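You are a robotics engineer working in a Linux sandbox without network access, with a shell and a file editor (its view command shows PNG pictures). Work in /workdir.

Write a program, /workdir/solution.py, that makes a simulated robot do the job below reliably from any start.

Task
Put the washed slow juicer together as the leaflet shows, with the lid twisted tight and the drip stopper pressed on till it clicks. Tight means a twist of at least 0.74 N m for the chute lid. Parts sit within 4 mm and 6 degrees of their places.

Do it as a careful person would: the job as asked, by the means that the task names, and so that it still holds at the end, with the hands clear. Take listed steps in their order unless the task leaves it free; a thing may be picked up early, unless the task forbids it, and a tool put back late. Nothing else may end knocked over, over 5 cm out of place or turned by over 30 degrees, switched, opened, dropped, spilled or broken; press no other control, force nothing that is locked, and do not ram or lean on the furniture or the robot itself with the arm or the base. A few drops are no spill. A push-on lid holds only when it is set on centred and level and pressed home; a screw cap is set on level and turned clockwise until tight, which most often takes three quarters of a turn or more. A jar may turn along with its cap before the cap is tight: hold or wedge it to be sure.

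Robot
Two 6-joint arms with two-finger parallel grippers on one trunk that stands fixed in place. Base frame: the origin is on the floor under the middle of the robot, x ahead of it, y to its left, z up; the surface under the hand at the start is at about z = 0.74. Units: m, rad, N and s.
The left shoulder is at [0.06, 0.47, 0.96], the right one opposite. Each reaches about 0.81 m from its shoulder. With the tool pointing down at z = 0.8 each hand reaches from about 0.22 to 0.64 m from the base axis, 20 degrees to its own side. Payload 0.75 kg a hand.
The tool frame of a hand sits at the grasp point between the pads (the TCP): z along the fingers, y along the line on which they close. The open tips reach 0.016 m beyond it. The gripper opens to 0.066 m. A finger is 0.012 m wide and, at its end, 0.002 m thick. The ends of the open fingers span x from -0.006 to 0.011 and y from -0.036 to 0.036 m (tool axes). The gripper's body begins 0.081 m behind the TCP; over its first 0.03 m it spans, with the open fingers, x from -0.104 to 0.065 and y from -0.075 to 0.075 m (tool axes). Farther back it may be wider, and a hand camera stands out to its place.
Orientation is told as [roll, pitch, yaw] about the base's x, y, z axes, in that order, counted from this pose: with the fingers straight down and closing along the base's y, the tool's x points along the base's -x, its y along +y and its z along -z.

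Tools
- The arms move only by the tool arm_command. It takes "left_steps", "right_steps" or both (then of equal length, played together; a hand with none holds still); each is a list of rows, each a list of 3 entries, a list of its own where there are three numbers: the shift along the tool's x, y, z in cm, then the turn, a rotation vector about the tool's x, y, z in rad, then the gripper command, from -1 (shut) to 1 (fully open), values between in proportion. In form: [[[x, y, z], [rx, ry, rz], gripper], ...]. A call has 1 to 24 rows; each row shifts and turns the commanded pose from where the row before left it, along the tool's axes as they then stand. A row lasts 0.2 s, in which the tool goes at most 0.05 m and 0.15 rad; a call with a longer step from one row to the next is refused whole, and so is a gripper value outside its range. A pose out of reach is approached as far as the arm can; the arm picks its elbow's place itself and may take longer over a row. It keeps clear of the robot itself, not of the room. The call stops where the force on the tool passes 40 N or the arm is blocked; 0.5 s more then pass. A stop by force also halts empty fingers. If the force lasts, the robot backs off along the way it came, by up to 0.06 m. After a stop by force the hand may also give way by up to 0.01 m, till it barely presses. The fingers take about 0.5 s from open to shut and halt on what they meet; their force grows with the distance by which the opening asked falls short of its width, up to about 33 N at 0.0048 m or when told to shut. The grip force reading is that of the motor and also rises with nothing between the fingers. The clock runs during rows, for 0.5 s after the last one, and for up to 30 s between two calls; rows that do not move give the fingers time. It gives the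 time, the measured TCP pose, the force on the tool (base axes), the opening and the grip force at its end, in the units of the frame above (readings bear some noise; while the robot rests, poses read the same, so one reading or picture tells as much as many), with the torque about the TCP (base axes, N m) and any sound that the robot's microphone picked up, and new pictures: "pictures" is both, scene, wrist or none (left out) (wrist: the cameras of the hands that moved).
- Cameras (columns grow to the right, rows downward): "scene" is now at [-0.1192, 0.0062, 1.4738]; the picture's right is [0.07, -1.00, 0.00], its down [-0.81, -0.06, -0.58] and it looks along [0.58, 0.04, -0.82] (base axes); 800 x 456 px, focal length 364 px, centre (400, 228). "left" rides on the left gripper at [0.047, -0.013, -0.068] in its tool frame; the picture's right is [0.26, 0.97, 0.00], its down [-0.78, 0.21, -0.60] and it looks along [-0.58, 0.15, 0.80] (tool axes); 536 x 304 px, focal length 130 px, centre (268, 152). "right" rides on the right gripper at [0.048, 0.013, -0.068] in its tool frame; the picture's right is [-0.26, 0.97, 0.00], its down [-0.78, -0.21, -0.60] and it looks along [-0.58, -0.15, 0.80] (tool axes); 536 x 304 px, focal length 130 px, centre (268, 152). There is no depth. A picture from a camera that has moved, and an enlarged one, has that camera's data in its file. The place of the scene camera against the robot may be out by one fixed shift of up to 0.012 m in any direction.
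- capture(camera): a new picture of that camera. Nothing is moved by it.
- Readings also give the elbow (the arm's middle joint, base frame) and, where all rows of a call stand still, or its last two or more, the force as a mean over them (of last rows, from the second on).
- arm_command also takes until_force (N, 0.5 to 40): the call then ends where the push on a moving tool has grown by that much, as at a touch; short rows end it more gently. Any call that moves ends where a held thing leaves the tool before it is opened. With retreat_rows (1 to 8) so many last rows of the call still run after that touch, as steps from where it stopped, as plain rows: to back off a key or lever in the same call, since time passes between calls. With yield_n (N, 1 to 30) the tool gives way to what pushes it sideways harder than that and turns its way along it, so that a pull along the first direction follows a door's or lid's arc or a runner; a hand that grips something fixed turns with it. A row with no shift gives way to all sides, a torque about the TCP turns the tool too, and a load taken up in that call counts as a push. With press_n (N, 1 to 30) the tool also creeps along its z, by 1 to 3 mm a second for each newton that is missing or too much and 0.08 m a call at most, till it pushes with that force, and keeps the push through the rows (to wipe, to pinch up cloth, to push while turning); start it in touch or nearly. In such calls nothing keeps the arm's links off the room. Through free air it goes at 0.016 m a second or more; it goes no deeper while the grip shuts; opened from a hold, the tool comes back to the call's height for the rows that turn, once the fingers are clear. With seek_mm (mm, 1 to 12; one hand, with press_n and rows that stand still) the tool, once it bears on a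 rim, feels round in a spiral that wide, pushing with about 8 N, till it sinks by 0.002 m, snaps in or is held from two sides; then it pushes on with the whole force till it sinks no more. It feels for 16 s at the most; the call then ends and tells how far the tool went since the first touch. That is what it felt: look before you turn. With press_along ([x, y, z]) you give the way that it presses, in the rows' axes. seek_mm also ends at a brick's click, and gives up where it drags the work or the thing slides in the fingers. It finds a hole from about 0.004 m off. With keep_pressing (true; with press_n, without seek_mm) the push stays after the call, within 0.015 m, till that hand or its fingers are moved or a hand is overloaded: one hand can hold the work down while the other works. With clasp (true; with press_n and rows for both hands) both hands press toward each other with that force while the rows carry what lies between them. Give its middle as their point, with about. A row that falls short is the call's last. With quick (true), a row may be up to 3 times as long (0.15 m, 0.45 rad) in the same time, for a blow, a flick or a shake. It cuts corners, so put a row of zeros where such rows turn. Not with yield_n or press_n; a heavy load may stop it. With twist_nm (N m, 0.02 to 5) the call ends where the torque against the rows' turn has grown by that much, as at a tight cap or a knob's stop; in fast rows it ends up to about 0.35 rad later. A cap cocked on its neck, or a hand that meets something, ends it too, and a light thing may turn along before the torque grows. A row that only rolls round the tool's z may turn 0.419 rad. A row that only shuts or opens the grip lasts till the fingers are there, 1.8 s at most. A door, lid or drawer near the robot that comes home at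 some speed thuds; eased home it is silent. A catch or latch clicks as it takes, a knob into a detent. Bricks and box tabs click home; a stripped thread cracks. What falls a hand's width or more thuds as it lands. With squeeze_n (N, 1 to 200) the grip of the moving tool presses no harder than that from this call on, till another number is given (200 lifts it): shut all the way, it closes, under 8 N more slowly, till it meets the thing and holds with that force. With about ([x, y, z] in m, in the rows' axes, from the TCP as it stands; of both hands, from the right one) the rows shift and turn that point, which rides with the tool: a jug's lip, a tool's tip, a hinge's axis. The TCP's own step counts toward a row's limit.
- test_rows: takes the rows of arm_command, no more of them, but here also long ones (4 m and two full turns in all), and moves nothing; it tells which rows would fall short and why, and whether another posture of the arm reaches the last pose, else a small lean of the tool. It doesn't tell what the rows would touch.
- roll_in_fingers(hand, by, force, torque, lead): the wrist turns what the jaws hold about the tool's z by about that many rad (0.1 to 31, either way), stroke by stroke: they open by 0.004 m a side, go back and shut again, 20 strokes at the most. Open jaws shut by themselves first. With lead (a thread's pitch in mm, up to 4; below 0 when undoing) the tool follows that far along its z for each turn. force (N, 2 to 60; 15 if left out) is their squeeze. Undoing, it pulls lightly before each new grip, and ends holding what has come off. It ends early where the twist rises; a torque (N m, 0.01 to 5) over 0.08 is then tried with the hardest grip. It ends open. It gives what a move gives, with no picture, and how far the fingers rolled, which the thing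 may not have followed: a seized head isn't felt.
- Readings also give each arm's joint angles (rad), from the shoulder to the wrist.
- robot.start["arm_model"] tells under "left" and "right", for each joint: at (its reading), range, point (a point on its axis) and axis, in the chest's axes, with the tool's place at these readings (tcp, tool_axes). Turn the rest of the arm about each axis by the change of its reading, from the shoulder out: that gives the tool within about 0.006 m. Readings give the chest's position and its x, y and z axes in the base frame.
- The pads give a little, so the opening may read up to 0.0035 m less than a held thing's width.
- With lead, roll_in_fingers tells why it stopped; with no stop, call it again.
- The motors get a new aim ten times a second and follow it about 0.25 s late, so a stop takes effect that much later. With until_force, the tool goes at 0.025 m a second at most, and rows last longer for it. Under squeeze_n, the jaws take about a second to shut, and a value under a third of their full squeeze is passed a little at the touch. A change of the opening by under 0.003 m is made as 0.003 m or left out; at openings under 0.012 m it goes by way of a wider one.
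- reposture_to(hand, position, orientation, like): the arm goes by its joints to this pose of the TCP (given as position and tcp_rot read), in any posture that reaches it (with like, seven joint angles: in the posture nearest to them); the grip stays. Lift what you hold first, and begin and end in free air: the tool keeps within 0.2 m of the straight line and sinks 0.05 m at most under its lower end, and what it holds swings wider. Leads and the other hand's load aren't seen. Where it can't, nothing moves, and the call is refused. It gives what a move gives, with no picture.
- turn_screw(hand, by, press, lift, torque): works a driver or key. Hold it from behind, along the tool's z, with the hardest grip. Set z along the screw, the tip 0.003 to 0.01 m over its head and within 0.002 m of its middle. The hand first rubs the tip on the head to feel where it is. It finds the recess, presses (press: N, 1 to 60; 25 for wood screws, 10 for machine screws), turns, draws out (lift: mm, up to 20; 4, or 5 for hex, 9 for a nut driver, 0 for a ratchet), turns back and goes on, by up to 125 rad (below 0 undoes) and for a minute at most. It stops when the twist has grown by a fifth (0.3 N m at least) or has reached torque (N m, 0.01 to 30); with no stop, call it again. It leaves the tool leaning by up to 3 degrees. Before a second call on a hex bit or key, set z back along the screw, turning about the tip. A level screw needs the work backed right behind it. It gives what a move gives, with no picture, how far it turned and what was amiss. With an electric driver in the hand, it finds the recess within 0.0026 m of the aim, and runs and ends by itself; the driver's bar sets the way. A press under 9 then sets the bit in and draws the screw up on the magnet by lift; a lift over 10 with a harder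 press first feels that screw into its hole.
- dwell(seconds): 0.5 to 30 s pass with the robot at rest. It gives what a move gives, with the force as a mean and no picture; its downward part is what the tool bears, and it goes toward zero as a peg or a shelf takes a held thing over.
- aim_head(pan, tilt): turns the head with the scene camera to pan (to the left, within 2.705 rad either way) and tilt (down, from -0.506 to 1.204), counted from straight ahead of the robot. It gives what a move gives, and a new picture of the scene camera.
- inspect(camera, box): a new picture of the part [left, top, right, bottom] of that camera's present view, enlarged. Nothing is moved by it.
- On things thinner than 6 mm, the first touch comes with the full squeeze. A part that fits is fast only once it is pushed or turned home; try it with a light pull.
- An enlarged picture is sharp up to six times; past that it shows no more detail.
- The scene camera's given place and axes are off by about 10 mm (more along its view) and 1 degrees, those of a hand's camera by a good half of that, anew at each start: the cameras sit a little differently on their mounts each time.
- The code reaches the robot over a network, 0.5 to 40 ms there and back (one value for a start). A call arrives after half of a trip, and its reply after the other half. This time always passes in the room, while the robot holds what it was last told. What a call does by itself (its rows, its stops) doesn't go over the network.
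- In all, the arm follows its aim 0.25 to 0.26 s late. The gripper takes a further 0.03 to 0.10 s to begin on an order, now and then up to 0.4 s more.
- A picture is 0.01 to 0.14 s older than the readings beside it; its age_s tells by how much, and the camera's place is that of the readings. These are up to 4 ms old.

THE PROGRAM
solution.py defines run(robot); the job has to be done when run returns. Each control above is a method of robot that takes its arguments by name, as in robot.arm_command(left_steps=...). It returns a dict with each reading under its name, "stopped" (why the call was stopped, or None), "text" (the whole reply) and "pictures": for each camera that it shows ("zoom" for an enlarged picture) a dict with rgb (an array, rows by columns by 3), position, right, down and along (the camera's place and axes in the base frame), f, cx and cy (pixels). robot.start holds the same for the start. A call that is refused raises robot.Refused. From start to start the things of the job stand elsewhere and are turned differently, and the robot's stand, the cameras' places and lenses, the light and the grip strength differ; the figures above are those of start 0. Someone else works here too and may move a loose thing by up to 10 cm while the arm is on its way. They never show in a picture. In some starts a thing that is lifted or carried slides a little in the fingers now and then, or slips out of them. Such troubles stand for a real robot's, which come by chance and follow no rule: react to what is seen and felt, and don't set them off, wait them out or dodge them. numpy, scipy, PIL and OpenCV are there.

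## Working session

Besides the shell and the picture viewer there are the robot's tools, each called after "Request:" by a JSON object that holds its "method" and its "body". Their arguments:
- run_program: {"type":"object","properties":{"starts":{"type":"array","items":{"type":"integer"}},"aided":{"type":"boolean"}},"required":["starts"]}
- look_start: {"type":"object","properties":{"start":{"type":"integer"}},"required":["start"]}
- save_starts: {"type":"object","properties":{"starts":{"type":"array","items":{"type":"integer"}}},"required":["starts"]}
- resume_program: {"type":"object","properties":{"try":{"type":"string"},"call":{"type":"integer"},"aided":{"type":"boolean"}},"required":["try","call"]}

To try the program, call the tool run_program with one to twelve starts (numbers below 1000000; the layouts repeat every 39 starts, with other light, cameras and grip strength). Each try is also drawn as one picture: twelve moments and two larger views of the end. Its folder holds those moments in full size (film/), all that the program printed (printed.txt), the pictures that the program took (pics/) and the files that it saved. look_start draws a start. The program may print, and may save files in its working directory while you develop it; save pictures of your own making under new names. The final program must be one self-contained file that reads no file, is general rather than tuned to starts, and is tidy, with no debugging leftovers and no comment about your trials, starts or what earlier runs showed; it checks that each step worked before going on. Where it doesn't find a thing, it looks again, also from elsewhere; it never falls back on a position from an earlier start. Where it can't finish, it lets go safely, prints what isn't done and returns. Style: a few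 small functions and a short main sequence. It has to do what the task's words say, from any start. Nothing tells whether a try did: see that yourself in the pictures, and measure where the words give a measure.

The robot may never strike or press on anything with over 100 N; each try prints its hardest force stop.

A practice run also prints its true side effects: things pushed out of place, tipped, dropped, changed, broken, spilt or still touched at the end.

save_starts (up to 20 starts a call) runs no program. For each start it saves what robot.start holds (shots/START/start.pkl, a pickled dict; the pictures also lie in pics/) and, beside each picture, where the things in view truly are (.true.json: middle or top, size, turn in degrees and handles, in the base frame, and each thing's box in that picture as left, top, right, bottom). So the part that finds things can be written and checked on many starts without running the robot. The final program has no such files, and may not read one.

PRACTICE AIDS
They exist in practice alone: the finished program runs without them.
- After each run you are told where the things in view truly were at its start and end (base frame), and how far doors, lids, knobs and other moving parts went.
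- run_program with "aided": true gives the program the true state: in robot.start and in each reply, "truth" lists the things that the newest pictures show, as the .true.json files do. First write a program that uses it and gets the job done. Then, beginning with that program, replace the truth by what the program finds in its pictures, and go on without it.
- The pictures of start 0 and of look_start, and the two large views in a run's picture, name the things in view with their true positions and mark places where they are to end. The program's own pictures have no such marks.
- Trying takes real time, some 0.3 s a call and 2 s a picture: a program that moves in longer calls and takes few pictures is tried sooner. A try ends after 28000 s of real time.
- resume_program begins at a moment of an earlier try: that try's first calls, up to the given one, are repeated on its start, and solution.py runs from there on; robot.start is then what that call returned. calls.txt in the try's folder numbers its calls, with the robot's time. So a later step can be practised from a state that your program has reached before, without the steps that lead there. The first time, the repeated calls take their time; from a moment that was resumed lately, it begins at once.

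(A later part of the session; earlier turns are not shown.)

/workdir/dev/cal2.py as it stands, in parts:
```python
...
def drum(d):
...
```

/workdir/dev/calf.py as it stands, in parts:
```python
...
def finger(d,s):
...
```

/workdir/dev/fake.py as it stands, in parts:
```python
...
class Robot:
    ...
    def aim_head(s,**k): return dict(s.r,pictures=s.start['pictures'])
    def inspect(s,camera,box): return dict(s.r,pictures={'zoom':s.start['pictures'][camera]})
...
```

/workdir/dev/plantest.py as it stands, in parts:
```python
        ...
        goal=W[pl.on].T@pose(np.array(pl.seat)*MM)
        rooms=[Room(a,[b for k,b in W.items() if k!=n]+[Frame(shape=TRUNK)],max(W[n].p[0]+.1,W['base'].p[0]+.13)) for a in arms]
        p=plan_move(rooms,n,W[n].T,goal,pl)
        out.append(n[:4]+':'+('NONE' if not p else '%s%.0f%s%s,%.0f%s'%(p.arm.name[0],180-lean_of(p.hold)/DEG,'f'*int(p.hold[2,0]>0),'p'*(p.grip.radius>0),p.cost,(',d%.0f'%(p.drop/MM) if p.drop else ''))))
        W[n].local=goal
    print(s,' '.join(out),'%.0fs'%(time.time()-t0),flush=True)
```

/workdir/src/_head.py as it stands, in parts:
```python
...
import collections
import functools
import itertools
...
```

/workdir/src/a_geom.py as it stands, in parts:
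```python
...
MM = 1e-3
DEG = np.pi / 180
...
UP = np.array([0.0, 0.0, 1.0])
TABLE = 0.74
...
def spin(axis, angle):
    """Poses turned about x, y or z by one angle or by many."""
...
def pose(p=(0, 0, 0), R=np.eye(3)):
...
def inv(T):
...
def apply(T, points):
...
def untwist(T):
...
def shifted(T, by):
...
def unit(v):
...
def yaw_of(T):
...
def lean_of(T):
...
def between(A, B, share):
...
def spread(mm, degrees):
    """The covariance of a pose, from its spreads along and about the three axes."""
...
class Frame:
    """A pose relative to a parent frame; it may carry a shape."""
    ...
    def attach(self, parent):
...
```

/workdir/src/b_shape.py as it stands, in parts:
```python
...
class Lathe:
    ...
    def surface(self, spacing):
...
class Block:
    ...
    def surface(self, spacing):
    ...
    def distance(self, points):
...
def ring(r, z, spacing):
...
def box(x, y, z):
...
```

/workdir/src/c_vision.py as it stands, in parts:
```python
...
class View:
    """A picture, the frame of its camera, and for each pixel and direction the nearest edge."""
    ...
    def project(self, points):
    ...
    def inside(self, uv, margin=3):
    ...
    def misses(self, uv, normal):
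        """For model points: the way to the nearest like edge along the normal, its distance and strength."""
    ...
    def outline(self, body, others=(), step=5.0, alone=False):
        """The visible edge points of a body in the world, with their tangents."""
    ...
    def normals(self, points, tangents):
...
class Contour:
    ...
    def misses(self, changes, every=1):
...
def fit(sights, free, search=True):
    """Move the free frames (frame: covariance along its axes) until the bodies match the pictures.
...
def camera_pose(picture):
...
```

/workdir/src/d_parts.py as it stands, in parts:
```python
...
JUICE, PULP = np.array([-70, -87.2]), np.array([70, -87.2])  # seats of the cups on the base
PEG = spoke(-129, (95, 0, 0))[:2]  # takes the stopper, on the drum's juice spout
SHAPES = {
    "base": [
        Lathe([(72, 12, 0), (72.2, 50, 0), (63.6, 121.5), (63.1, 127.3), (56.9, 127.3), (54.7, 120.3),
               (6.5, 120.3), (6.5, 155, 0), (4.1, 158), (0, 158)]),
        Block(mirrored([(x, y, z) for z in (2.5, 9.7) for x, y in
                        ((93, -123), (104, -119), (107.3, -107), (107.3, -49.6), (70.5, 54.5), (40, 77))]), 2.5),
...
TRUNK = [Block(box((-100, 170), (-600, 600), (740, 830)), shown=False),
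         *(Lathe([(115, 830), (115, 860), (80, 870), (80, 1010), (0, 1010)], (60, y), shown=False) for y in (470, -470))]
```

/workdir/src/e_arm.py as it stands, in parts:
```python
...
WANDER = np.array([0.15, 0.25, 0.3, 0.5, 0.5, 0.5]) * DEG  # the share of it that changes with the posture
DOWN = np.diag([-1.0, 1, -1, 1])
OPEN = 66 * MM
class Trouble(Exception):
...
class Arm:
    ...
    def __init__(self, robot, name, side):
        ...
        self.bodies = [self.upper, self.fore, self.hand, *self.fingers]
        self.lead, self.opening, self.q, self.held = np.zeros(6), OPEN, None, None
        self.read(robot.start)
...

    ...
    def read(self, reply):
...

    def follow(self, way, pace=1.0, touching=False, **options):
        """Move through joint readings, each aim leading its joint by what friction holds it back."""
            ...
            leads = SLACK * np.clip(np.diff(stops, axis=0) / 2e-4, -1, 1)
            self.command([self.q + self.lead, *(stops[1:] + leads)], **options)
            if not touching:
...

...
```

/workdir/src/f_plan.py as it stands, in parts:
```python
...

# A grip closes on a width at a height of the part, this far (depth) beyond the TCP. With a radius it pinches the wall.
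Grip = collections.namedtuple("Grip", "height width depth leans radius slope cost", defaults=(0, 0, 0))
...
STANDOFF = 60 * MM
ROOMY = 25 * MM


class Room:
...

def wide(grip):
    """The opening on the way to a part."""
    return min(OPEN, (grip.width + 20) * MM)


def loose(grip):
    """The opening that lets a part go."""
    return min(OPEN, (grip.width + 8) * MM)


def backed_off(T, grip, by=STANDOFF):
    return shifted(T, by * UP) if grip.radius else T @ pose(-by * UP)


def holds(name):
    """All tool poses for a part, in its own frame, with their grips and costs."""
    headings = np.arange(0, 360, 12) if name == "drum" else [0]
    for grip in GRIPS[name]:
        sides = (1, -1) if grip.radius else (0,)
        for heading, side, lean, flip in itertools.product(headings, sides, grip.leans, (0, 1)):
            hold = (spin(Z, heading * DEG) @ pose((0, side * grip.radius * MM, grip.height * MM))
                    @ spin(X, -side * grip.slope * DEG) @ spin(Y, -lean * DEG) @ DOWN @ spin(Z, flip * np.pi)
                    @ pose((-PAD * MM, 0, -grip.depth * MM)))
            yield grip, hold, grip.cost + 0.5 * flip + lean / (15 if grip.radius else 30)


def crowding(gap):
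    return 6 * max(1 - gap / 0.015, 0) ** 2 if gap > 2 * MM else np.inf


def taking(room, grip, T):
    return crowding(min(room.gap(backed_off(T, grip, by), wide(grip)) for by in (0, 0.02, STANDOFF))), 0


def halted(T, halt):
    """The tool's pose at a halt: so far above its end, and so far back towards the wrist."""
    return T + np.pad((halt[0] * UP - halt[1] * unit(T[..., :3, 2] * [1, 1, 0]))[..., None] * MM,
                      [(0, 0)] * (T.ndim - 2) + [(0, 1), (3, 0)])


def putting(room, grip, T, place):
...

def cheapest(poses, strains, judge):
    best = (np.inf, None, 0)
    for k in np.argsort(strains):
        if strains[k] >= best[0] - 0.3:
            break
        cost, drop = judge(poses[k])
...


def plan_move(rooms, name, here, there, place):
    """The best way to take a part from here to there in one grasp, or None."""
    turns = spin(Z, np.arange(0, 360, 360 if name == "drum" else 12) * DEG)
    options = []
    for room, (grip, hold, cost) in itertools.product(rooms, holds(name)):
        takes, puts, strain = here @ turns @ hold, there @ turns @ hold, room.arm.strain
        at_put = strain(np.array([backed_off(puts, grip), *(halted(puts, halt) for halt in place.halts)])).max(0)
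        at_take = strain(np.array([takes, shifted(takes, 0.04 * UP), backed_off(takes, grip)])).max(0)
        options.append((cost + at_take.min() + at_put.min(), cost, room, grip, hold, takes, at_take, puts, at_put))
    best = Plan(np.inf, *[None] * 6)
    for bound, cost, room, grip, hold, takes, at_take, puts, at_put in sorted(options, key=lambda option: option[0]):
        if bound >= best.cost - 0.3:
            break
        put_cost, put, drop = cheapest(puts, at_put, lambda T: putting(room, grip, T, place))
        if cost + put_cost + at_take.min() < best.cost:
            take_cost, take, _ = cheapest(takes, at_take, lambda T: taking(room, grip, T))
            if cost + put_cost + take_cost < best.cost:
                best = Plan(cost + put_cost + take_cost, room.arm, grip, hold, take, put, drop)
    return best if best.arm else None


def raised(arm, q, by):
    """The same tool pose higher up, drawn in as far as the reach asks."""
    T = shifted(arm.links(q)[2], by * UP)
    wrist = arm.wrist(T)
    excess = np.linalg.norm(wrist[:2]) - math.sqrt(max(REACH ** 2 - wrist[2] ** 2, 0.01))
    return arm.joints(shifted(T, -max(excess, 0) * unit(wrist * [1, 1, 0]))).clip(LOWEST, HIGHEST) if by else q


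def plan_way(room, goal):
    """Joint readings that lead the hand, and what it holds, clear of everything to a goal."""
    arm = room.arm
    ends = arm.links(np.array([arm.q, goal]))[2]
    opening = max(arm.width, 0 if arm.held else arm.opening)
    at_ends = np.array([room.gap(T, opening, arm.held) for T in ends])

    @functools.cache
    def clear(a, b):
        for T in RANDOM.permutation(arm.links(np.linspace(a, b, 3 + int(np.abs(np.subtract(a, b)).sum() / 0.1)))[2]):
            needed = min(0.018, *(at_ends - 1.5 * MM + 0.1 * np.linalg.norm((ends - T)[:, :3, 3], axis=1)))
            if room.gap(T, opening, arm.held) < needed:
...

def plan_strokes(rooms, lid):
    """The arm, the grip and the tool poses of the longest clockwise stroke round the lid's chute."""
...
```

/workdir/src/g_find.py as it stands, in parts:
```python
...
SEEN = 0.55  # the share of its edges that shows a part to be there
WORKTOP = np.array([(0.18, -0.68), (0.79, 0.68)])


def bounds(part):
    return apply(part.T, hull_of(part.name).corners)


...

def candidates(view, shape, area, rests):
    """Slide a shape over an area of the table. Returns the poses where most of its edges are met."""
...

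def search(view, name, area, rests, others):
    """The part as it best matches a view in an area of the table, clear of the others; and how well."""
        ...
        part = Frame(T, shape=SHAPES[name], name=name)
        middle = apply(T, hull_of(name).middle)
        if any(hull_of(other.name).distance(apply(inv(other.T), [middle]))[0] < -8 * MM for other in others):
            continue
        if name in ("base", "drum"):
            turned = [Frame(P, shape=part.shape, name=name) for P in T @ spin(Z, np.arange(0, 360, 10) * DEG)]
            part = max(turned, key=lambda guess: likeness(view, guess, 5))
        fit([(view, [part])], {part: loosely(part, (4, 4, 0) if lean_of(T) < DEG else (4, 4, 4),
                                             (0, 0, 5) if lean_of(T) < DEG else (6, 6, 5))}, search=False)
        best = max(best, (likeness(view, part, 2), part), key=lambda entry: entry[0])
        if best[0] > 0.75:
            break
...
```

View /tmp/a.png

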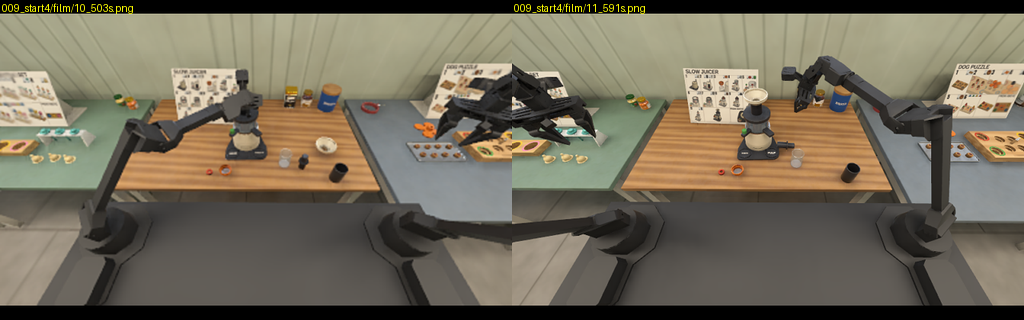

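```bash
cd /workdir && cp -r src /tmp/src_ctx3 && python3 - <<'E'
s=open('src/f_plan.py').read()
a=s.index('# A grip closes'); b=s.index('PAD = 3')
s=s[:a]+'''# A grip closes on a width at a height of the part, this far (depth) beyond the TCP and this far (low) towards the
# fingers' lower edge. With a radius it pinches the wall. Soft parts are only just held.
Grip = collections.namedtuple("Grip", "height width depth leans radius slope cost low soft", defaults=[0] * 5)
Hold = collections.namedtuple("Hold", "grip pose away cost")
Plan = collections.namedtuple("Plan", "cost arm hold take put drop")
LOW, HIGH, ANY = range(10, 56, 6), range(30, 76, 5), range(10, 89, 6)
CUP = [Grip(64, 58, 3, ANY), Grip(76, 3, 8, range(5, 36, 6), 27.5, cost=5)]
GRIPS = {
    "pot": CUP,
    "beaker": CUP,
    "sieve": [Grip(19, 58, 7, LOW)],
    "drum": [Grip(67, 3.4, 5, LOW, 57.5, 4.4)],
    "seal": [Grip(7, 30, 13, range(6, 50, 2), low=3, soft=True)],
    "stopper": [Grip(12, 22, 10.5, ANY, soft=True)],
    "cage": [Grip(61.5, 4, 11, LOW, 52)],
    "basket": [Grip(62.5, 3.4, 11, LOW, 46.7, 4.4)],
    "auger": [Grip(67, 17.8, 8, range(15, 81, 5))],
    "lid": [Grip(55, 51, 2, HIGH)],
    "hopper": [Grip(41.5, 3.2, 11, HIGH, 50.4)],
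    "pusher": [Grip(80, 29, 6, range(30, 91, 5))],
}
FINGERTIPS = [Grip(0, 0, 16, LOW, low=4.5)]
CHUTE_FOOT = [Grip(16 + 5.9 * math.sin(a * DEG) + 11 * math.cos(a * DEG), 51, 5, [a]) for a in range(15, 61, 5)]

# The steps of the leaflet. A part's place is on another part, at a seat. On the way down the hand halts to look and
# correct: so high, so far back, to within so much. Where the fingers don't fit beside it, a part may slide the last bit.
Place = collections.namedtuple("Place", "on seat halts slide spare", defaults=(0, 2.5))
PLACES = {
    "pot": Place("base", (*PULP, 12.2), [(24, 0, 5), (10, 0, 1.8)]),
    "beaker": Place("base", (*JUICE, 12.2), [(24, 0, 5), (10, 0, 1.8)]),
    "sieve": Place("beaker", (0, 0, 70.5), [(32, 0, 5), (18, 0, 2)]),
    "drum": Place("base", (0, 0, 121.3), [(75, 0, 3), (45, 0, 2), (12, 0, 1.5)]),
    "seal": Place("base", (0, 0, 125.5), [(88, 25, 6), (56, 6, 4), (36, 0, 0.8)], 55, 1.2),
    "stopper": Place("drum", (*PEG, 25), [(28, 0, 4), (11.5, 0, 1)]),
    "cage": Place("drum", (0, 0, 4.2), [(88, 0, 4), (45, 0, 2)], 28),
    "basket": Place("drum", (0, 0, 4.2), [(88, 0, 3), (45, 0, 1.8)], 28),
    "auger": Place("base", (0, 0, 134.5), [(78, 0, 4), (29, 0, 1.3)], 20),
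    "lid": Place("drum", (0, 0, 67), [(36, 0, 5), (17, 0, 1.3)]),
    "hopper": Place("lid", (0, 0, 62), [(32, 0, 5), (18, 0, 1.3)]),
    "pusher": Place("hopper", (0, 0, -35), [(92, 22, 6), (56, 0, 1.8)], 20),
}
ON_TABLE = Place(None, None, [(30, 0, 15)])
'''+s[b:]
a=s.index('def wide(grip)'); b=s.index('def cheapest')
s=s[:a]+'''def wide(grip):
    """The opening on the way to a part."""
    return min(OPEN, (grip.width + 20) * MM)


def loose(grip):
    """The opening that lets a part go."""
    return min(OPEN, (grip.width + (3 if grip.soft else 8)) * MM)


def backed_off(T, hold, by=STANDOFF):
    return T @ pose(by * hold.away)


def holds(grips, headings=(0,)):
    """The tool poses that these grips allow, in the part's own frame."""
    for grip in grips:
        for heading, side, lean, flip in itertools.product(headings, (1, -1) if grip.radius else (0,), grip.leans, (0, 1)):
            T = (spin(Z, heading * DEG) @ pose((0, side * grip.radius * MM, grip.height * MM))
                 @ spin(X, -side * grip.slope * DEG) @ spin(Y, -lean * DEG) @ DOWN @ spin(Z, flip * np.pi)
                 @ pose((-(PAD + grip.low * (1 - 2 * flip)) * MM, 0, -grip.depth * MM)))
            yield Hold(grip, T, T[2, :3] if grip.radius else -UP, grip.cost + flip / 2 + lean / (15 if grip.radius else 30))


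def crowding(gap):
    return 6 * max(1 - gap / 0.015, 0) ** 2 if gap > 2 * MM else np.inf


def taking(room, hold, T):
    return crowding(min(room.gap(backed_off(T, hold, by), wide(hold.grip)) for by in (0, 0.02, STANDOFF))), 0


def halted(T, height, back=0, *_):
    """The tool's pose at a halt: so many mm above its end, and so many back towards the wrist."""
    return T + np.pad((height * UP - back * unit(T[..., :3, 2] * [1, 1, 0]))[..., None] * MM,
                      [(0, 0)] * (T.ndim - 2) + [(0, 1), (3, 0)])


def putting(room, hold, T, place):
    """The cost of setting a part down with the tool at T, and the height in mm from which it must slide home."""
    drop, opening = 0, loose(hold.grip)
    while (gap := room.gap(halted(T, drop), opening)) < place.spare * MM:
        drop += max(1, place.spare - gap / MM)
        if drop > place.slide:
            return np.inf, 0
    gaps = [gap, room.gap(backed_off(halted(T, drop), hold, 0.02), opening)]
    gaps += [room.gap(halted(T, *halt), opening) for halt in place.halts if halt[0] > drop]
    return crowding(min(gaps) + 8 * MM * (place.slide > 0 and min(gaps) > MM)) + drop / 3, drop


'''+s[b:]
a=s.index('def plan_move'); b=s.index('def raised')
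s=s[:a]+'''def plan_move(rooms, name, here, there, place):
    """The best way to take a part from here to there in one grasp, or None."""
    turns, headings = (ROUND[:1], range(0, 360, 12)) if name == "drum" else (ROUND, [0])
    options = []
    for room, hold in itertools.product(rooms, holds(GRIPS[name], headings)):
        takes, puts, strain = here @ turns @ hold.pose, there @ turns @ hold.pose, room.arm.strain
        at_put = strain(np.array([backed_off(puts, hold), *(halted(puts, *halt) for halt in place.halts)])).max(0)
        at_take = strain(np.array([takes, halted(takes, 40), backed_off(takes, hold)])).max(0)
        options.append((hold.cost + at_take.min() + at_put.min(), room, hold, takes, at_take, puts, at_put))
    best = Plan(np.inf, *[None] * 5)
    for bound, room, hold, takes, at_take, puts, at_put in sorted(options, key=lambda option: option[0]):
        if bound >= best.cost - 0.3:
            break
        put_cost, put, drop = cheapest(puts, at_put, lambda T: putting(room, hold, T, place), best.cost - bound)
        if hold.cost + put_cost + at_take.min() < best.cost:
            take_cost, take, _ = cheapest(takes, at_take, lambda T: taking(room, hold, T))
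            if hold.cost + put_cost + take_cost < best.cost:
                best = Plan(hold.cost + put_cost + take_cost, room.arm, hold, take, put, drop)
    return best if best.arm else None


def plan_touch(rooms, grips, point, sweep=(0,)):
    """The best arm and hold to work at a point, with the tool's poses while it turns there through a sweep."""
    best = Plan(np.inf, *[None] * 5)
    for room, hold in itertools.product(rooms, holds(grips)):
        strokes = pose(point) @ ROUND[:, None] @ spin(Z, np.array(sweep)) @ hold.pose
        strains = room.arm.strain(np.array([strokes, backed_off(strokes, hold, 0.04)])).max((0, 2)) + hold.cost
        strains[np.ptp(room.arm.joints(strokes), axis=1).max(1) > 2.5] = np.inf
        if strains.min() < best.cost:
            opening = wide(hold.grip) if hold.grip.width else 0
            cost, stroke, _ = cheapest(strokes, strains, lambda poses: (
                crowding(min(room.gap(T, opening) for T in poses[::2]) + 2 * MM), 0))
            if cost < best.cost:
                best = Plan(cost, room.arm, hold, stroke, None, 0)
    if not best.arm:
        raise Trouble("neither hand gets there")
    return best


'''+s[b:s.index('def plan_strokes')].rstrip()+'\n'
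s=s.replace('''def cheapest(poses, strains, judge):
    best = (np.inf, None, 0)
    for k in np.argsort(strains):
        if strains[k] >= best[0] - 0.3:
            break''','''def cheapest(poses, strains, judge, most=np.inf):
    best = (np.inf, None, 0)
    for k in np.argsort(strains):
        if strains[k] >= min(best[0] - 0.3, strains.min() + most):
            break''')
s=s.replace('ROOMY = 25 * MM\n','ROOMY = 25 * MM\nROUND = spin(Z, np.arange(0, 360, 12) * DEG)\n')
open('src/f_plan.py','w').write(s)

s=open('src/e_arm.py').read()
s=s.replace('''DOWN = np.diag''','''STIFFNESS = np.array([170, 210, 205, 30, 82, 18])  # of the joints, in N m a radian
DOWN = np.diag''')
s=s.replace("self.lead, self.opening, self.q, self.held = np.zeros(6), OPEN, None, None","self.lead, self.opening, self.q, self.held, self.hold = np.zeros(6), OPEN, None, None, None")
s=s.replace('''    def follow(self, way, pace=1.0, touching=False, **options):''','''    def give(self, q):
        """How far beyond these readings the joints are aimed for each newton that the fingertips push down."""
        tips = (self.links(q[..., None, :] + 1e-4 * np.eye(7, 6))[2] @ [0.004, 0, 0.016, 1])[..., 2]
        return (tips[..., 6:] - tips[..., :6]) * 1e4 / STIFFNESS

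    def bear_down(self, q, newtons):
        aim = q + newtons * self.give(q)
        self.command([*np.linspace(self.q + self.lead, aim, 6), aim])

    def follow(self, way, pace=1.0, touching=False, push=0, **options):''')
s=s.replace("self.command([self.q + self.lead, *(stops[1:] + leads)], **options)","self.command([self.q + self.lead, *(stops[1:] + leads + push * self.give(stops[1:]))], **options)")
open('src/e_arm.py','w').write(s)
E
cat > src/h_eyes.py <<'E'
# ---------------------------------------------------------------- the scene

class Scene:
    """The robot, its cameras, and what is known about the parts."""

    def __init__(self, robot):
        self.robot = robot
        self.arms = [Arm(robot, "left", 1), Arm(robot, "right", -1)]
        self.trunk = Frame(shape=TRUNK)
        self.head = Frame()
        self.lenses = dict(robot.start["pictures"])
        self.parts = {}
        self.lost = {}  # parts that have gone from where they were last seen

    def bodies(self):
        return [self.trunk, *self.parts.values(), *(body for arm in self.arms for body in arm.bodies)]

    def rooms(self, part):
        """What is in each arm's way when it handles this part."""
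        others = [self.trunk, *(other for other in self.parts.values() if other is not part)]
        return [Room(arm, others, max(part.p[0], self.parts["base"].p[0] + 0.03) + 0.11) for arm in self.arms]

    def seat(self, name):
        under = self.parts[PLACES[name].on].T
        return pose(apply(under, np.array(PLACES[name].seat) * MM)) @ spin(Z, yaw_of(under))

    def view(self, arm, points=None, most=6):
        """A picture of the head camera, or of an arm's, enlarged to take in these points."""
        name, camera = (arm.name, arm.camera) if arm else ("scene", self.head)
        lens = self.lenses[name]
        size = np.array(lens["rgb"].shape[1::-1])
        low, high, columns = np.zeros(2), size, (0, None)
        if points is not None:
            x = apply(inv(camera.T), points)
            uv = (lens["f"] * x[:, :2] / np.maximum(x[:, 2:], 0.01) + size / 2).clip(0, size)
            half = size / 2 * np.clip((np.ptp(uv, axis=0) / size).max() * 1.1 + 0.04, 1 / most, 1)
            middle = ((uv.min(0) + uv.max(0)) / 2).clip(half, size - half)
            low, high = middle - half, middle + half
            if not arm:
                left, right = (np.sort(uv[:, 0])[[0, -1]] - low[0]) * size[0] / (2 * half[0])
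                columns = max(int(left) - 90, 0), int(right) + 90
        reply = self.robot.inspect(camera=name, box=[*low.tolist(), *high.tolist()])
        blockers = [body for body in self.bodies() if not arm or body not in arm.bodies[:3]]
        return View(reply["pictures"]["zoom"], camera, blockers, columns)

    def overview(self):
        """The whole table, in two enlarged pictures of the head camera side by side."""
        height, width = self.lenses["scene"]["rgb"].shape[:2]
        halves = [self.robot.inspect(camera="scene", box=[u, height / 4, u + width / 2, 3 * height / 4])["pictures"]["zoom"]
                  for u in (0, width / 2)]
        return View(dict(halves[0], rgb=np.hstack([half["rgb"] for half in halves])), self.head, self.bodies())

    def near(self, view, point, radius):
        return [part for part in self.parts.values()
                if np.linalg.norm((part.p - point)[:2]) < radius and view.inside(view.project(bounds(part))).any()]

    def look(self, arm, part=None, doubts=(), seat=None):
        """Fit the hand's pose, and a part's, to new pictures; the part is allowed each doubt in turn until it is seen.
        Returns the share of each body's edges that was found, or nothing."""
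        points = [apply(arm.hand.T, np.array(box((0,), (-1, 1), (0, 1))) * [0, arm.width / 2, 0.016])]
        if part:
            points += [apply(T, hull_of(part.name).corners) for T in (part.T, seat) if T is not None]
        wrist, head = self.view(arm, np.concatenate(points) if part else None, 3), self.view(None, np.concatenate(points))
        sights = [(wrist, self.near(wrist, arm.hand.p, 0.2 if part else 0.45)),
                  (head, self.near(head, arm.hand.p, 0.15) * bool(part) + arm.fingers)]
        for free in [{part: loosely(part, *doubt)} for doubt in doubts] or [{}]:
            before = {frame: frame.local for frame in free}
            shares, left = fit(sights, {arm.hand: arm.hand_doubt(), **free})
            if (shares[part] if part else max(shares.values(), default=0)) > SEEN:
                arm.learn(left[:6, :6])
                return shares
            for frame, local in before.items():
                frame.local = local
            arm.pose_bodies()
        return None

    def see(self, part, doubt):
        """Fit a part, with the drum if that sits on it, to a close picture of the head camera. Says whether it is seen."""
        free = {part: loosely(part, *doubt)}
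        if (drum := self.parts.get("drum")) and drum.parent is part:
            free[drum] = loosely(drum, (0.7, 0.7, 0.4), (0.7, 0.7, 2))
        before = {frame: frame.local for frame in free}
        seen = fit([(self.view(None, np.concatenate([bounds(body) for body in free])), list(free))], free)[0][part] > SEEN
        for frame in () if seen else free:
            frame.local = before[frame]
        return seen

    def lose(self, part):
        part.attach(None)
        self.lost[part.name] = self.parts.pop(part.name)

    def find(self, view, name, area=WORKTOP, down=False):
        """Search a view for a part that stands on the table, or has fallen down there."""
        others = [part for part in self.parts.values() if not part.parent]
        view.blockers = [body for body in view.blockers if body.name not in SHAPES] + others
        score, found = search(view, name, area, list(fallen(name)) if down else [np.eye(4)], others)
        if score < (0.55 if down else 0.45):
            return False
        part = self.lost.get(name, found)
        last, part.local = part.local, found.local
        if view.camera is self.head and not self.see(part, FALLEN if down else STANDING):
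            part.local = last
            return False
        self.parts[name] = part
        self.lost.pop(name, None)
        return True

    def find_all(self):
        """The first search. The surest finds are taken first, so that no part is mistaken for another."""
        view = self.overview()
        guesses = {name: search(view, name, WORKTOP, [np.eye(4)], []) for name in SHAPES}
        for name, (score, part) in sorted(guesses.items(), key=lambda guess: -guess[1][0]):
            if score < 0.7 or clashes(part, self.parts.values()):
                score, part = search(view, name, WORKTOP, [np.eye(4)], self.parts.values())
            if score > 0.45:
                self.parts[name] = part
                view.blockers.append(part)

    def calibrate_head(self):
        """The parts stand upright on the table: that tells how the head camera truly sits."""
        views = {part: self.view(None, bounds(part)) for part in self.parts.values()}
        for part, view in views.items():
            fit([(view, [part])], {part: loosely(part, (3, 3, 0), (0, 0, 3))})
        free = {part: loosely(part, (40, 40, 0), (0, 0, 3)) for part in views}
        for _ in range(3):
            shares = fit([(view, [part]) for part, view in views.items()], {self.head: spread(8, 1), **free}, search=False)[0]
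        self.parts = {name: part for name, part in self.parts.items() if shares[part] > SEEN}

    def calibrate_mount(self, arm):
        """The fingers tell how the camera truly sits on the hand."""
        corners = np.concatenate([apply(finger.T, finger.shape[0].corners) for finger in arm.fingers])
        view = self.view(arm, corners[np.argsort(corners @ -arm.hand.T[:3, 2])[:8]], 2)
        fit([(view, arm.fingers)], {arm.camera: spread(5, 0.5)})

    def travel(self, arm, target):
        others = [body for body in self.bodies() if body not in (*arm.bodies, arm.held)]
        room = Room(arm, others, max(0.56, target[0, 3], arm.hand.p[0]) + 0.12)
        arm.follow(plan_way(room, arm.joints(target)))

    def parking(self, arm):
        return pose((0.27, 0.56 * arm.side, 1.1)) @ spin(Z, 0.4 * arm.side) @ DOWN

    def park(self, arm):
        if arm.miss(self.parking(arm)) > 0.05:
            self.travel(arm, self.parking(arm))
E
python3 - <<'E'
s=open('/workdir/src/g_find.py').read()
s=s.replace('''WORKTOP = np.array([(0.18, -0.68), (0.79, 0.68)])
''','''WORKTOP = np.array([(0.18, -0.68), (0.79, 0.68)])
# How far a part may be from where it is thought to be: in mm along its axes, and in degrees about them.
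STANDING, FALLEN = ((3, 3, 0), (0, 0, 3)), ((5, 5, 5), (9, 9, 0))
HELD, SLID = ((0.7,) * 3, (1.5,) * 3), ((5,) * 3, (10,) * 3)
SEATED, HUNG = ((2, 2, 3), (2, 2, 2)), ((5, 5, 14), (22, 22, 5))
''')
s=s.replace('''def search(view''','''def clashes(part, others):
    middle = apply(part.T, [hull_of(part.name).middle])
    return any(hull_of(other.name).distance(apply(inv(other.T), middle))[0] < -8 * MM for other in others)


def search(view''')
s=s.replace('''        middle = apply(T, hull_of(name).middle)
        if any(hull_of(other.name).distance(apply(inv(other.T), [middle]))[0] < -8 * MM for other in others):
            continue
''','''        if clashes(part, others):
            continue
''')
s=s.replace('''        fit([(view, [part])], {part: loosely(part, (4, 4, 0) if lean_of(T) < DEG else (4, 4, 4),
                                             (0, 0, 5) if lean_of(T) < DEG else (6, 6, 5))}, search=False)
''','''        fit([(view, [part])], {part: loosely(part, *(STANDING if lean_of(T) < DEG else FALLEN))}, search=False)
''')
s=s.replace("if best[0] > 0.75:","if best[0] > 0.88:")
s=s.replace('''def candidates(''','''def has_gone(view, part):
    """Whether the view shows the place of a part, but not the part."""
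    points, tangents = view.outline(part)
    return len(points) > 15 and np.mean(view.misses(view.project(points), view.normals(points, tangents))[1] < 2) < 0.45


def candidates(''')
open('/workdir/src/g_find.py','w').write(s)
E
cat > src/i_work.py <<'E'
# ---------------------------------------------------------------- moving one part

def misfit(part, seat):
    """How far a part is from a seat: sideways and upward in mm, and turned in degrees."""
    off = inv(seat) @ part.T
    turned = np.linalg.norm(untwist(off)[3:]) if part.name == "drum" else lean_of(off)
    return np.array([np.linalg.norm(off[:2, 3]) / MM, off[2, 3] / MM, turned / DEG])


def is_seated(scene, part):
    return (np.abs(misfit(part, scene.seat(part.name))) < [4.5, 4, 5]).all()


def look_in_hand(scene, arm, doubt=HELD, seat=None):
    shares = scene.look(arm, arm.held, (doubt, SLID), seat)
    if not shares:
        raise Trouble(f"the {arm.held.name} is not seen in the fingers")
    return shares


def reach_for(scene, plan, part, goal):
    """Bring the fingers to a tool pose at a part, looking on the way."""
    arm, arm.hold, goal = plan.arm, plan.hold, inv(part.T) @ goal
    doubt = ((2, 2, 0.3), (0, 0, 2)) if abs(part.p[2] - TABLE) < MM and lean_of(part.T) < DEG else SEATED
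    scene.travel(arm, backed_off(part.T @ goal, plan.hold, STANDOFF if plan.put is not None else 0.04))
    for by in (0.03, 0.015, 0.015):
        before = inv(part.T) @ arm.hand.T
        if not scene.look(arm, part, [doubt]):
            raise Trouble(f"the {part.name} is not where it was")
        if arm.miss(part.T @ before) < 2.5 * MM:
            break
        arm.glide(backed_off(part.T @ goal, plan.hold, by))
    arm.glide(backed_off(part.T @ goal, plan.hold, min(by + 0.015, 0.8 * arm.miss(part.T @ goal))), part.T @ goal)
    arm.trim(part.T @ goal, (1 if plan.hold.grip.soft else 1.5) * MM, touching=True)


def grasp(arm, part):
    grip = arm.hold.grip
    arm.set_opening((grip.width - 3) * MM if grip.soft else 0)
    if not max(grip.width - 6, 0.8) * MM < arm.width < (grip.width + 6) * MM:
        raise Trouble(f"the fingers missed the {part.name}")


def pick_up(scene, part, plan):
    arm = plan.arm
    arm.opening = wide(plan.hold.grip)
    reach_for(scene, plan, part, plan.take)
    grasp(arm, part)
    part.attach(arm.hand)
    arm.held = part
    arm.glide(halted(arm.hand.T, 40))
    look_in_hand(scene, arm, ((2,) * 3, (4,) * 3))


def aim(plan, seat, *halt):
    """The tool pose that holds the part, as it now sits in the fingers, at a halt over a seat."""
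    part = plan.arm.held
    heading = 0 if part.name == "drum" else yaw_of(inv(seat) @ plan.put @ part.local)
    return halted(seat @ spin(Z, heading) @ inv(part.local), *halt)


def line_up(scene, plan, seat, height, back, within):
    """Look and correct at a halt, until the held part is over its seat."""
    arm, base = plan.arm, scene.parts["base"]
    for _ in range(5):
        if look_in_hand(scene, arm, seat=seat).get(base, 1) < 0.3 and np.linalg.norm(seat[:3, 3] - base.p) < 0.3 < seat[2, 3] - 0.445:
            raise Trouble("the base is not where it was")
        target = aim(plan, seat, height, back)
        off = apply(target, arm.held.local[:3, 3]) - arm.held.p
        if np.linalg.norm(off * [1, 1, 0.3]) < within * MM:
            return
        if arm.miss(target) > 4 * MM:
            arm.glide(target)
        arm.trim(target, 0.7 * within * MM, touching=True)


def lower(scene, plan, seat, place):
    """Bring the held part down onto its seat, or as near as the fingers get. If it catches, start again."""
    arm = plan.arm
    halts = [(max(height, plan.drop), back, within) for height, back, within in place.halts]
    scene.travel(arm, aim(plan, seat, *halts[0]))
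    line_up(scene, plan, seat, *halts[0])
    for halt in halts[1:]:
        arm.glide(aim(plan, seat, *halt), pace=0.3)
        line_up(scene, plan, seat, *halt)
    if halts[-1][0] == plan.drop:
        return
    for _ in range(3):
        for height in np.linspace(halts[-1][0], plan.drop, 3)[1:]:
            arm.glide(aim(plan, seat, height), pace=0.2, touching=True)
            arm.trim(aim(plan, seat, height), 1.3 * MM, touching=True)
        look_in_hand(scene, arm, ((1,) * 3, (2,) * 3))
        if (misfit(arm.held, seat) < [4.5, plan.drop + 4, 7]).all():
            return
        arm.glide(aim(plan, seat, *halts[-1]), pace=0.3)
        line_up(scene, plan, seat, *halts[-1])
    raise Trouble(f"the {arm.held.name} does not go down onto its seat")


def let_go(arm):
    """Open the fingers and draw them back."""
    arm.relax()
    if arm.held:
        arm.held.attach(None)
    arm.set_opening(min(OPEN, max(loose(arm.hold.grip), arm.width + 4 * MM)))
    hold, arm.held, arm.hold = arm.hold, None, None
    arm.glide(backed_off(arm.hand.T, hold, 0.055))


def set_down(scene, plan, seat, place):
    """Put the held part on a seat, and see where it has come to rest."""
    part = plan.arm.held
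    lower(scene, plan, seat, place)
    released = part.T
    let_go(plan.arm)
    for part.local, doubts in ((shifted(released, -plan.drop * MM * UP), [SEATED]), (released, [HUNG, HUNG])):
        if scene.look(plan.arm, part, doubts):
            return
    scene.lose(part)


def free_spots(scene, part):
    """A few places on the table, handy for both arms, with room for a part."""
    taken = cKDTree(np.concatenate([apply(other.T, hull_of(other.name).surface(0.01))[:, :2]
                                    for other in scene.parts.values() if other is not part]))
    spots = grid((0.26, -0.5), (0.56, 0.5), 0.03)
    spare = taken.query(spots[:, :2])[0] - hull_of(part.name).size
    costs = np.linalg.norm(np.abs(spots) - (0.36, 0.15, 0), axis=1) - 4 * np.minimum(spare, 0.05)
    costs[spare < 0.012] = np.inf
    for _ in range(5):
        if np.isfinite(costs.min()):
            spot = spots[costs.argmin()]
            costs[np.linalg.norm(spots - spot, axis=1) < 0.12] = np.inf
            yield pose(spot + TABLE * UP) @ spin(Z, yaw_of(scene.parts["base"].T))


def plan_part(scene, part):
    """A move to the part's seat; failing that, to a spot from where it can be taken better."""
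    rooms, seat, place = scene.rooms(part), scene.seat(part.name), PLACES[part.name]
    if plan := plan_move(rooms, part.name, part.T, seat, place):
        return plan, seat, place
    for spot in free_spots(scene, part):
        if (plan := plan_move(rooms, part.name, part.T, spot, ON_TABLE)) and plan_move(rooms, part.name, spot, seat, place):
            return plan, spot, ON_TABLE
    for spot in free_spots(scene, part) if lean_of(part.T) > 20 * DEG else ():
        lying = pose(spot[:3, 3]) @ spin(Y, -lean_of(part.T))
        lying[2, 3] += TABLE - apply(lying, hull_of(part.name).corners)[:, 2].min()
        if plan := plan_move(rooms, part.name, part.T, lying, ON_TABLE):
            return plan, lying, ON_TABLE
    raise Trouble(f"no grasp takes the {part.name} to its place")


def move(scene, part):
    plan, seat, place = plan_part(scene, part)
    pick_up(scene, part, plan)
    set_down(scene, plan, seat, place)


def put_aside(scene, arm):
    """Stand the held part on a free spot of the table."""
    part, hold = arm.held, arm.hold._replace(pose=inv(arm.held.local))
    room = scene.rooms(part)[scene.arms.index(arm)]
    arm.glide(arm.links(raised(arm, arm.q, 0.06))[2])
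    for spot in free_spots(scene, part):
        puts = spot @ ROUND[:1 if part.name == "drum" else None] @ hold.pose
        cost, put, _ = cheapest(puts, np.maximum(arm.strain(puts), arm.strain(backed_off(puts, hold))),
                                lambda T: putting(room, hold, T, ON_TABLE))
        if put is not None:
            return set_down(scene, Plan(cost, arm, hold, None, put, 0), spot, ON_TABLE)
    raise Trouble(f"there is no room to put the {part.name} down")
E
cat > src/j_force.py <<'E'
# ---------------------------------------------------------------- pressing and twisting

TIGHT = 0.82  # N m; the call that turns the lid runs on a little beyond it
STROKE = np.arange(24, -25, -6) * DEG


def press(scene, part, point, forces):
    """Push straight down on a point of a part with the shut fingertips, harder and harder until it clicks."""
    plan = plan_touch(scene.rooms(part), FINGERTIPS, point)
    arm, clicked = plan.arm, False
    arm.opening = 0
    reach_for(scene, plan, part, halted(plan.take[0], 4))
    over = arm.hand.T
    for newtons in forces:
        arm.command([arm.q + arm.lead] * 11, press_n=newtons, press_along=(-over[2, :3]).tolist(), keep_pressing=True)
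        if clicked := any(sound in arm.reply["text"].partition("heard")[2] for sound in ("snap", "click")):
            break
    arm.lead = np.zeros(6)
    arm.glide(over, backed_off(over, plan.hold, 0.04), pace=0.3)
    arm.hold = None
    return clicked


def press_stopper(scene):
    stopper = scene.parts["stopper"]
    if not press(scene, stopper, apply(stopper.T, (0, 0, 18 * MM)), (10, 20, 25, 30)):
        raise Trouble("the stopper has not clicked")


def tap_seal(scene):
    """A seal that hangs aslant on the tip of the shaft slides down when its high side is touched."""
    seal = scene.parts["seal"]
    top = apply(seal.T, ring(11.5 * MM, 10 * MM, 2 * MM))
    press(scene, seal, top[top[:, 2].argmax()], [2])
    scene.lose(seal)


def turn_lid(arm, lid, stroke):
    """One clockwise stroke. The fingertips bear on the lid, as the pads alone would slip. Says whether it is tight."""
    q = arm.joints(stroke[0])
    arm.opening = 56 * MM
    arm.bear_down(q, 7)
    grasp(arm, lid)
    arm.bear_down(q, 22)
    try:
        arm.glide(*stroke[1:], pace=0.45, touching=True, push=22, twist_nm=TIGHT)
    except Stopped:
        if "twist" not in arm.reply["stopped"] and "torque" not in arm.reply["stopped"]:
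            raise
    tight = bool(arm.reply["stopped"])
    arm.relax()
    arm.set_opening(OPEN)
    return tight


def twist_lid(scene):
    """Turn the lid, stroke by stroke, until two strokes in a row meet its full resistance."""
    lid = scene.parts["lid"]
    plan = plan_touch(scene.rooms(lid), CHUTE_FOOT, lid.p, STROKE)
    arm, stroke, tight = plan.arm, shifted(plan.take, -lid.p), 0
    arm.opening = OPEN
    reach_for(scene, plan, lid, halted(plan.take[0], 4))
    for _ in range(14):
        tight = tight + 1 if turn_lid(arm, lid, shifted(stroke, lid.p)) else 0
        if tight == 2:
            return let_go(arm)
        over = halted(shifted(stroke, lid.p), 4)
        arm.glide(*over[np.abs(arm.joints(over) - arm.q).sum(1).argmin()::-1], pace=0.8)
        if not scene.look(arm, lid, [SEATED]) or not is_seated(scene, lid):
            raise Trouble("the lid does not sit level")
        arm.trim(halted(shifted(stroke[0], lid.p), 4), 1.2 * MM)
    raise Trouble("the lid does not get tight")
E
cat > src/k_main.py <<'E'
# ---------------------------------------------------------------- the job

LOOKOUTS = [(0.27, 0.3), (0.27, 0.08), (0.5, 0.2), (0.27, 0.5)]  # from where a hand sees what the head does not
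FASTEN = {"stopper": press_stopper, "lid": twist_lid}


def survey(scene):
    """Find the parts, and learn how the cameras and the arms truly sit."""
    for arm in scene.arms:
        arm.follow([arm.joints(scene.parking(arm))])
    scene.lenses["scene"] = scene.robot.aim_head(pan=0, tilt=0.9)["pictures"]["scene"]
    scene.head.local = camera_pose(scene.lenses["scene"])
    scene.find_all()
    scene.calibrate_head()
    for arm in scene.arms:
        scene.travel(arm, pose((0.36, 0.3 * arm.side, 0.96)) @ spin(Z, -0.5 * arm.side) @ spin(Y, -0.35) @ DOWN)
        scene.calibrate_mount(arm)
        scene.look(arm)
        scene.park(arm)


def find_on_seat(scene, part):
    """A part that was lost over its seat may have dropped onto it."""
    seat, last = scene.seat(part.name), part.local
    if np.linalg.norm((part.p - seat[:3, 3])[:2]) < 0.06:
        for part.local, doubt in ((seat, SEATED), (last, HUNG), (between(seat, last, 0.5), HUNG)):
            if scene.see(part, doubt):
                scene.parts[part.name] = scene.lost.pop(part.name)
                return True
    part.local = last
    return False


def take_stock(scene, name):
    """Look the table over, find what has moved or fallen, and make sure of this part and of the base."""
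    view = scene.overview()
    for part in [part for part in scene.parts.values() if not part.parent and part.p[2] < TABLE + 0.01]:
        if has_gone(view, part):
            scene.lose(part)
    for missing in [other for other in SHAPES if other not in scene.parts]:
        if part := scene.lost.get(missing):
            around = (part.p[:2] + [[-0.25], [0.25]]).clip(*WORKTOP)
            if (missing == name and "base" in scene.parts and find_on_seat(scene, part)
                    or scene.find(view, missing, around) or scene.find(view, missing, around, down=True)):
                continue
        scene.find(view, missing)
    for wanted in ("base", name):
        if wanted not in scene.parts:
            look_around(scene, wanted)
    scene.see(scene.parts["base"], STANDING)


def look_around(scene, name):
    """Search for a part with the hand cameras."""
    for (x, y), arm in itertools.product(LOOKOUTS, scene.arms):
        scene.travel(arm, pose((x, y * arm.side, 0.98)) @ spin(Y, -1.8 * (x - 0.27)) @ DOWN)
        scene.look(arm)
        area = (np.array([x + 0.03, y * arm.side]) + [[-0.15], [0.15]]).clip(*WORKTOP)
        view = scene.view(arm, np.array(box(*area.T, [TABLE])), 2)
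        found = scene.find(view, name, area) or scene.find(view, name, area, down=True)
        scene.park(arm)
        if found:
            return
    if not scene.find(scene.overview(), name, down=True):
        raise Trouble(f"the {name} is not to be found")


def clear_hands(scene):
    """Put down what is held, let go, and take both arms out of the way."""
    for arm in scene.arms:
        if arm.held and scene.look(arm, arm.held, [SLID]):
            put_aside(scene, arm)
        if arm.held:
            scene.lose(arm.held)
        if arm.hold:
            let_go(arm)
        scene.park(arm)


def fit_part(scene, name):
    """Do one step of the leaflet. Each round begins with a look, so the last one checks the result."""
    troubles, fastened = [], name not in FASTEN
    for _ in range(8):
        try:
            clear_hands(scene)
            take_stock(scene, name)
            part = scene.parts[name]
            if not is_seated(scene, part):
                hangs = name == "seal" and (misfit(part, scene.seat(name)) < [15, 45, 70]).all()
                tap_seal(scene) if hangs else move(scene, part)
            elif not fastened:
                FASTEN[name](scene)
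                fastened = True
            else:
                return part.attach(scene.parts[PLACES[name].on])
        except (Trouble, scene.robot.Refused) as trouble:
            troubles.append(str(trouble))
    raise Trouble(troubles[-1] if troubles else f"the {name} does not stay in its place")


def run(robot):
    scene, steps = Scene(robot), list(PLACES)
    try:
        survey(scene)
        while steps:
            fit_part(scene, steps[0])
            steps.pop(0)
        print("The juicer is put together.")
    except (Trouble, robot.Refused) as trouble:
        print(f"Stopped: {trouble}. Not done: {', '.join(steps)}.")
        with contextlib.suppress(Trouble, robot.Refused):
            clear_hands(scene)
E
sed -i 's/^import functools/import contextlib\nimport functools/' src/_head.py
python3 - <<'E'
s=open('/workdir/src/i_work.py').read()
s=s.replace('''        if look_in_hand(scene, arm, seat=seat).get(base, 1) < 0.3 and np.linalg.norm(seat[:3, 3] - base.p) < 0.3 < seat[2, 3] - 0.445:
''','''        if look_in_hand(scene, arm, seat=seat).get(base, 1) < 0.3 and np.linalg.norm((seat[:3, 3] - base.p)[:2]) < 0.12:
''')
open('/workdir/src/i_work.py','w').write(s)
s=open('/workdir/dev/plantest.py').read()
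s=s.replace("180-lean_of(p.hold)/DEG,'f'*int(p.hold[2,0]>0),'p'*(p.grip.radius>0),p.cost,(',d%.0f'%(p.drop/MM)","180-lean_of(p.hold.pose)/DEG,'f'*int(p.hold.pose[2,0]>0),'p'*(p.hold.grip.radius>0),p.cost,(',d%.0f'%(p.drop)")
s=s.replace("max(W[n].p[0]+.1,W['base'].p[0]+.13)","max(W[n].p[0]+.11,W['base'].p[0]+.14)")
s=s.replace("        W[n].local=goal\n","""        W[n].local=goal
        if n in('stopper','lid'):
            try:
                p=plan_touch(rooms,FINGERTIPS,W[n].p+.018*UP) if n=='stopper' else plan_touch(rooms,CHUTE_FOOT,W[n].p,STROKE)
                out.append('[%s%.0f%s,%.0f]'%(p.arm.name[0],180-lean_of(p.hold.pose)/DEG,'f'*int(p.hold.pose[2,0]>0),p.cost))
            except Trouble: out.append('[NONE]')
""")
open('/workdir/dev/plantest.py','w').write(s)
E
export OMP_NUM_THREADS=1 OPENBLAS_NUM_THREADS=1; (python3 dev/plantest.py 0 1 2 3 4 5 6 7 8 9 > /tmp/p1.txt 2>&1 & python3 dev/plantest.py 10 11 12 13 14 15 16 17 18 19 >/tmp/p2.txt 2>&1; wait); cat /tmp/p1.txt /tmp/p2.txt
```

```text
0 pot:r10,0 beak:r28,2 siev:r22,5 drum:l22p,2 seal:l20,12,d28 stop:l16,3 [l10,1] cage:l28p,10,d22 bask:l22fp,10,d19 auge:r35,2 lid:r35,2 [l30,1] hopp:r40p,4 push:l40,2 48s
1 pot:r16f,2 beak:l40,2 siev:r22,5 drum:l34p,3 seal:l30,15,d36 stop:l10,2 [l10,1] cage:l40p,12,d23 bask:l40fp,11,d19 auge:r30,1 lid:r30,1 [r30,1] hopp:r40p,4 push:r40,2 22s
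2 pot:r10,0 beak:l40,6 siev:r34f,6 drum:l22p,2 seal:l20,11,d28 stop:l10,2 [l10,1] cage:l28p,10,d23 bask:l28p,10,d19 auge:r35,1 lid:r35,2 [l30,1] hopp:r45p,4 push:r45,3 39s
3 pot:r10,0 beak:r46,6 siev:l10,4 drum:l17p,1 seal:l14f,10,d20 stop:l10,3 [l10,1] cage:l22p,10,d23 bask:l22p,9,d19 auge:r40,2 lid:r40,2 [l25,1] hopp:r45p,4 push:r50,3 31s
4 pot:r16,1 beak:l40,3 siev:l10,4 drum:l34p,2 seal:l28,14,d36 stop:l10,3 [l10,1] cage:l34p,11,d24 bask:l34p,10,d20 auge:r60,5 lid:r60,5 [l35,1] hopp:r65p,7 push:r70,9,d11 20s
5 pot:r10,1 beak:l34,3 siev:l10,4 drum:l11p,1 seal:l6f,6,d7 stop:l10,3 [l10,1] cage:l10p,8,d22 bask:l11p,8,d19 auge:r35,2 lid:r40,2 [l15,1] hopp:r40p,4 push:r45,3 32s
6 pot:r10,0 beak:l22,1 siev:r22,5 drum:l40p,4 seal:r30,15,d36 stop:l16,3 [l16,1] cage:l40p,12,d23 bask:l40fp,11,d19 auge:r30,1 lid:r30,1 [r30,1] hopp:r40p,4 push:r40,2 17s
7 pot:r10f,2 beak:r52,7 siev:l10,4 drum:l17p,2 seal:l18,11,d27 stop:l10,3 [l10,1] cage:l28p,10,d23 bask:l22p,9,d19 auge:r35,1 lid:r35,2 [l25,1] hopp:r40p,4 push:l45,2 26s
8 pot:r10,0 beak:r40,5 siev:l10,4 drum:l22p,3 seal:l22,13,d30 stop:l10,3 [l10,1] cage:l28p,11,d23 bask:l28p,10,d20 auge:r45,3 lid:r45,2 [l30,1] hopp:r50p,4 push:l45,3 22s
9 pot:r10,0 beak:r46,6 siev:l28,5 drum:l34p,3 seal:r30,14,d36 stop:l10,3 [l10,1] cage:l34p,11,d24 bask:l34p,10,d20 auge:r40,2 lid:r40,2 [r40,1] hopp:r50p,4 push:r50,3 24s
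10 pot:r10,0 beak:r58f,7 siev:r40f,7 drum:l34p,3 seal:l30,15,d36 stop:l10,2 [l10,1] cage:l40p,12,d23 bask:l40fp,11,d19 auge:r45,2 lid:r45,2 [l40,2] hopp:r50p,4 push:r55,3 28s
11 pot:r10,0 beak:r40,4 siev:l10,4 drum:l34p,6 seal:l38,21,d43 stop:l10f,6 [l10,1] cage:l34fp,12,d22 bask:r34p,10,d20 auge:r40,2 lid:r40,2 [l40,1] hopp:r45p,4 push:r50,3 46s
12 pot:r10,0 beak:r16,1 siev:r16,5 drum:l34p,3 seal:r22,13,d30 stop:l10,3 [l10,1] cage:l40p,12,d24 bask:l40fp,11,d19 auge:r25,1 lid:r30,1 [r20,1] hopp:r30p,3 push:r35,2 35s
13 pot:r16f,2 beak:r28,3 siev:r22f,5 drum:l17p,1 seal:l14f,10,d20 stop:l10,3 [l10,1] cage:l22p,10,d23 bask:l22p,9,d19 auge:r25,1 lid:r30,1 [r20,1] hopp:r30p,3 push:r35,2 30s
14 pot:r10,0 beak:r34,5 siev:r28,5 drum:l28p,2 seal:r18,11,d27 stop:l10,2 [l10,1] cage:l34p,11,d24 bask:l34p,10,d20 auge:r30,1 lid:r30,1 [r30,1] hopp:r40p,4 push:r40,2 26s
15 pot:r10,0 beak:r28,3 siev:r22,5 drum:l11p,1 seal:l12f,9,d17 stop:l10,3 [l10,1] cage:l16p,10,d22 bask:l17p,8,d19 auge:r25,1 lid:r30,1 [l20,1] hopp:r30p,3 push:r35,2 33s
16 pot:r16,1 beak:r52,6 siev:r46,6 drum:l40p,4 seal:l38,17,d43 stop:l16,2 [l16,1] cage:l46p,12,d24 bask:l46p,11,d21 auge:r55,3 lid:r60,3 [l50,2] hopp:r65p,6 push:r65,7,d6 9s
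17 pot:r10,1 beak:r28,3 siev:r22,5 drum:l28p,2 seal:r12,9,d21 stop:l10,2 [l10,1] cage:l34p,11,d24 bask:l34p,10,d20 auge:r25,1 lid:r45,3 [r20,1] hopp:r30p,3 push:r35,2 30s
18 pot:r16,1 beak:l46,8 siev:r52,8 drum:l22p,1 seal:l18,11,d27 stop:l10,3 [l10,1] cage:l22p,10,d23 bask:l22p,9,d19 auge:r55,3 lid:r55,4 [l25,1] hopp:r65p,6 push:l40,2 25s
19 pot:r10,0 beak:r52,6 siev:r40,6 drum:l46p,4 seal:l38,17,d43 stop:l16,2 [l16,1] cage:l46p,12,d24 bask:l46p,12,d21 auge:r55,3 lid:r55,3 [l50,2] hopp:r60p,5 push:r60,6,d2 10s
```

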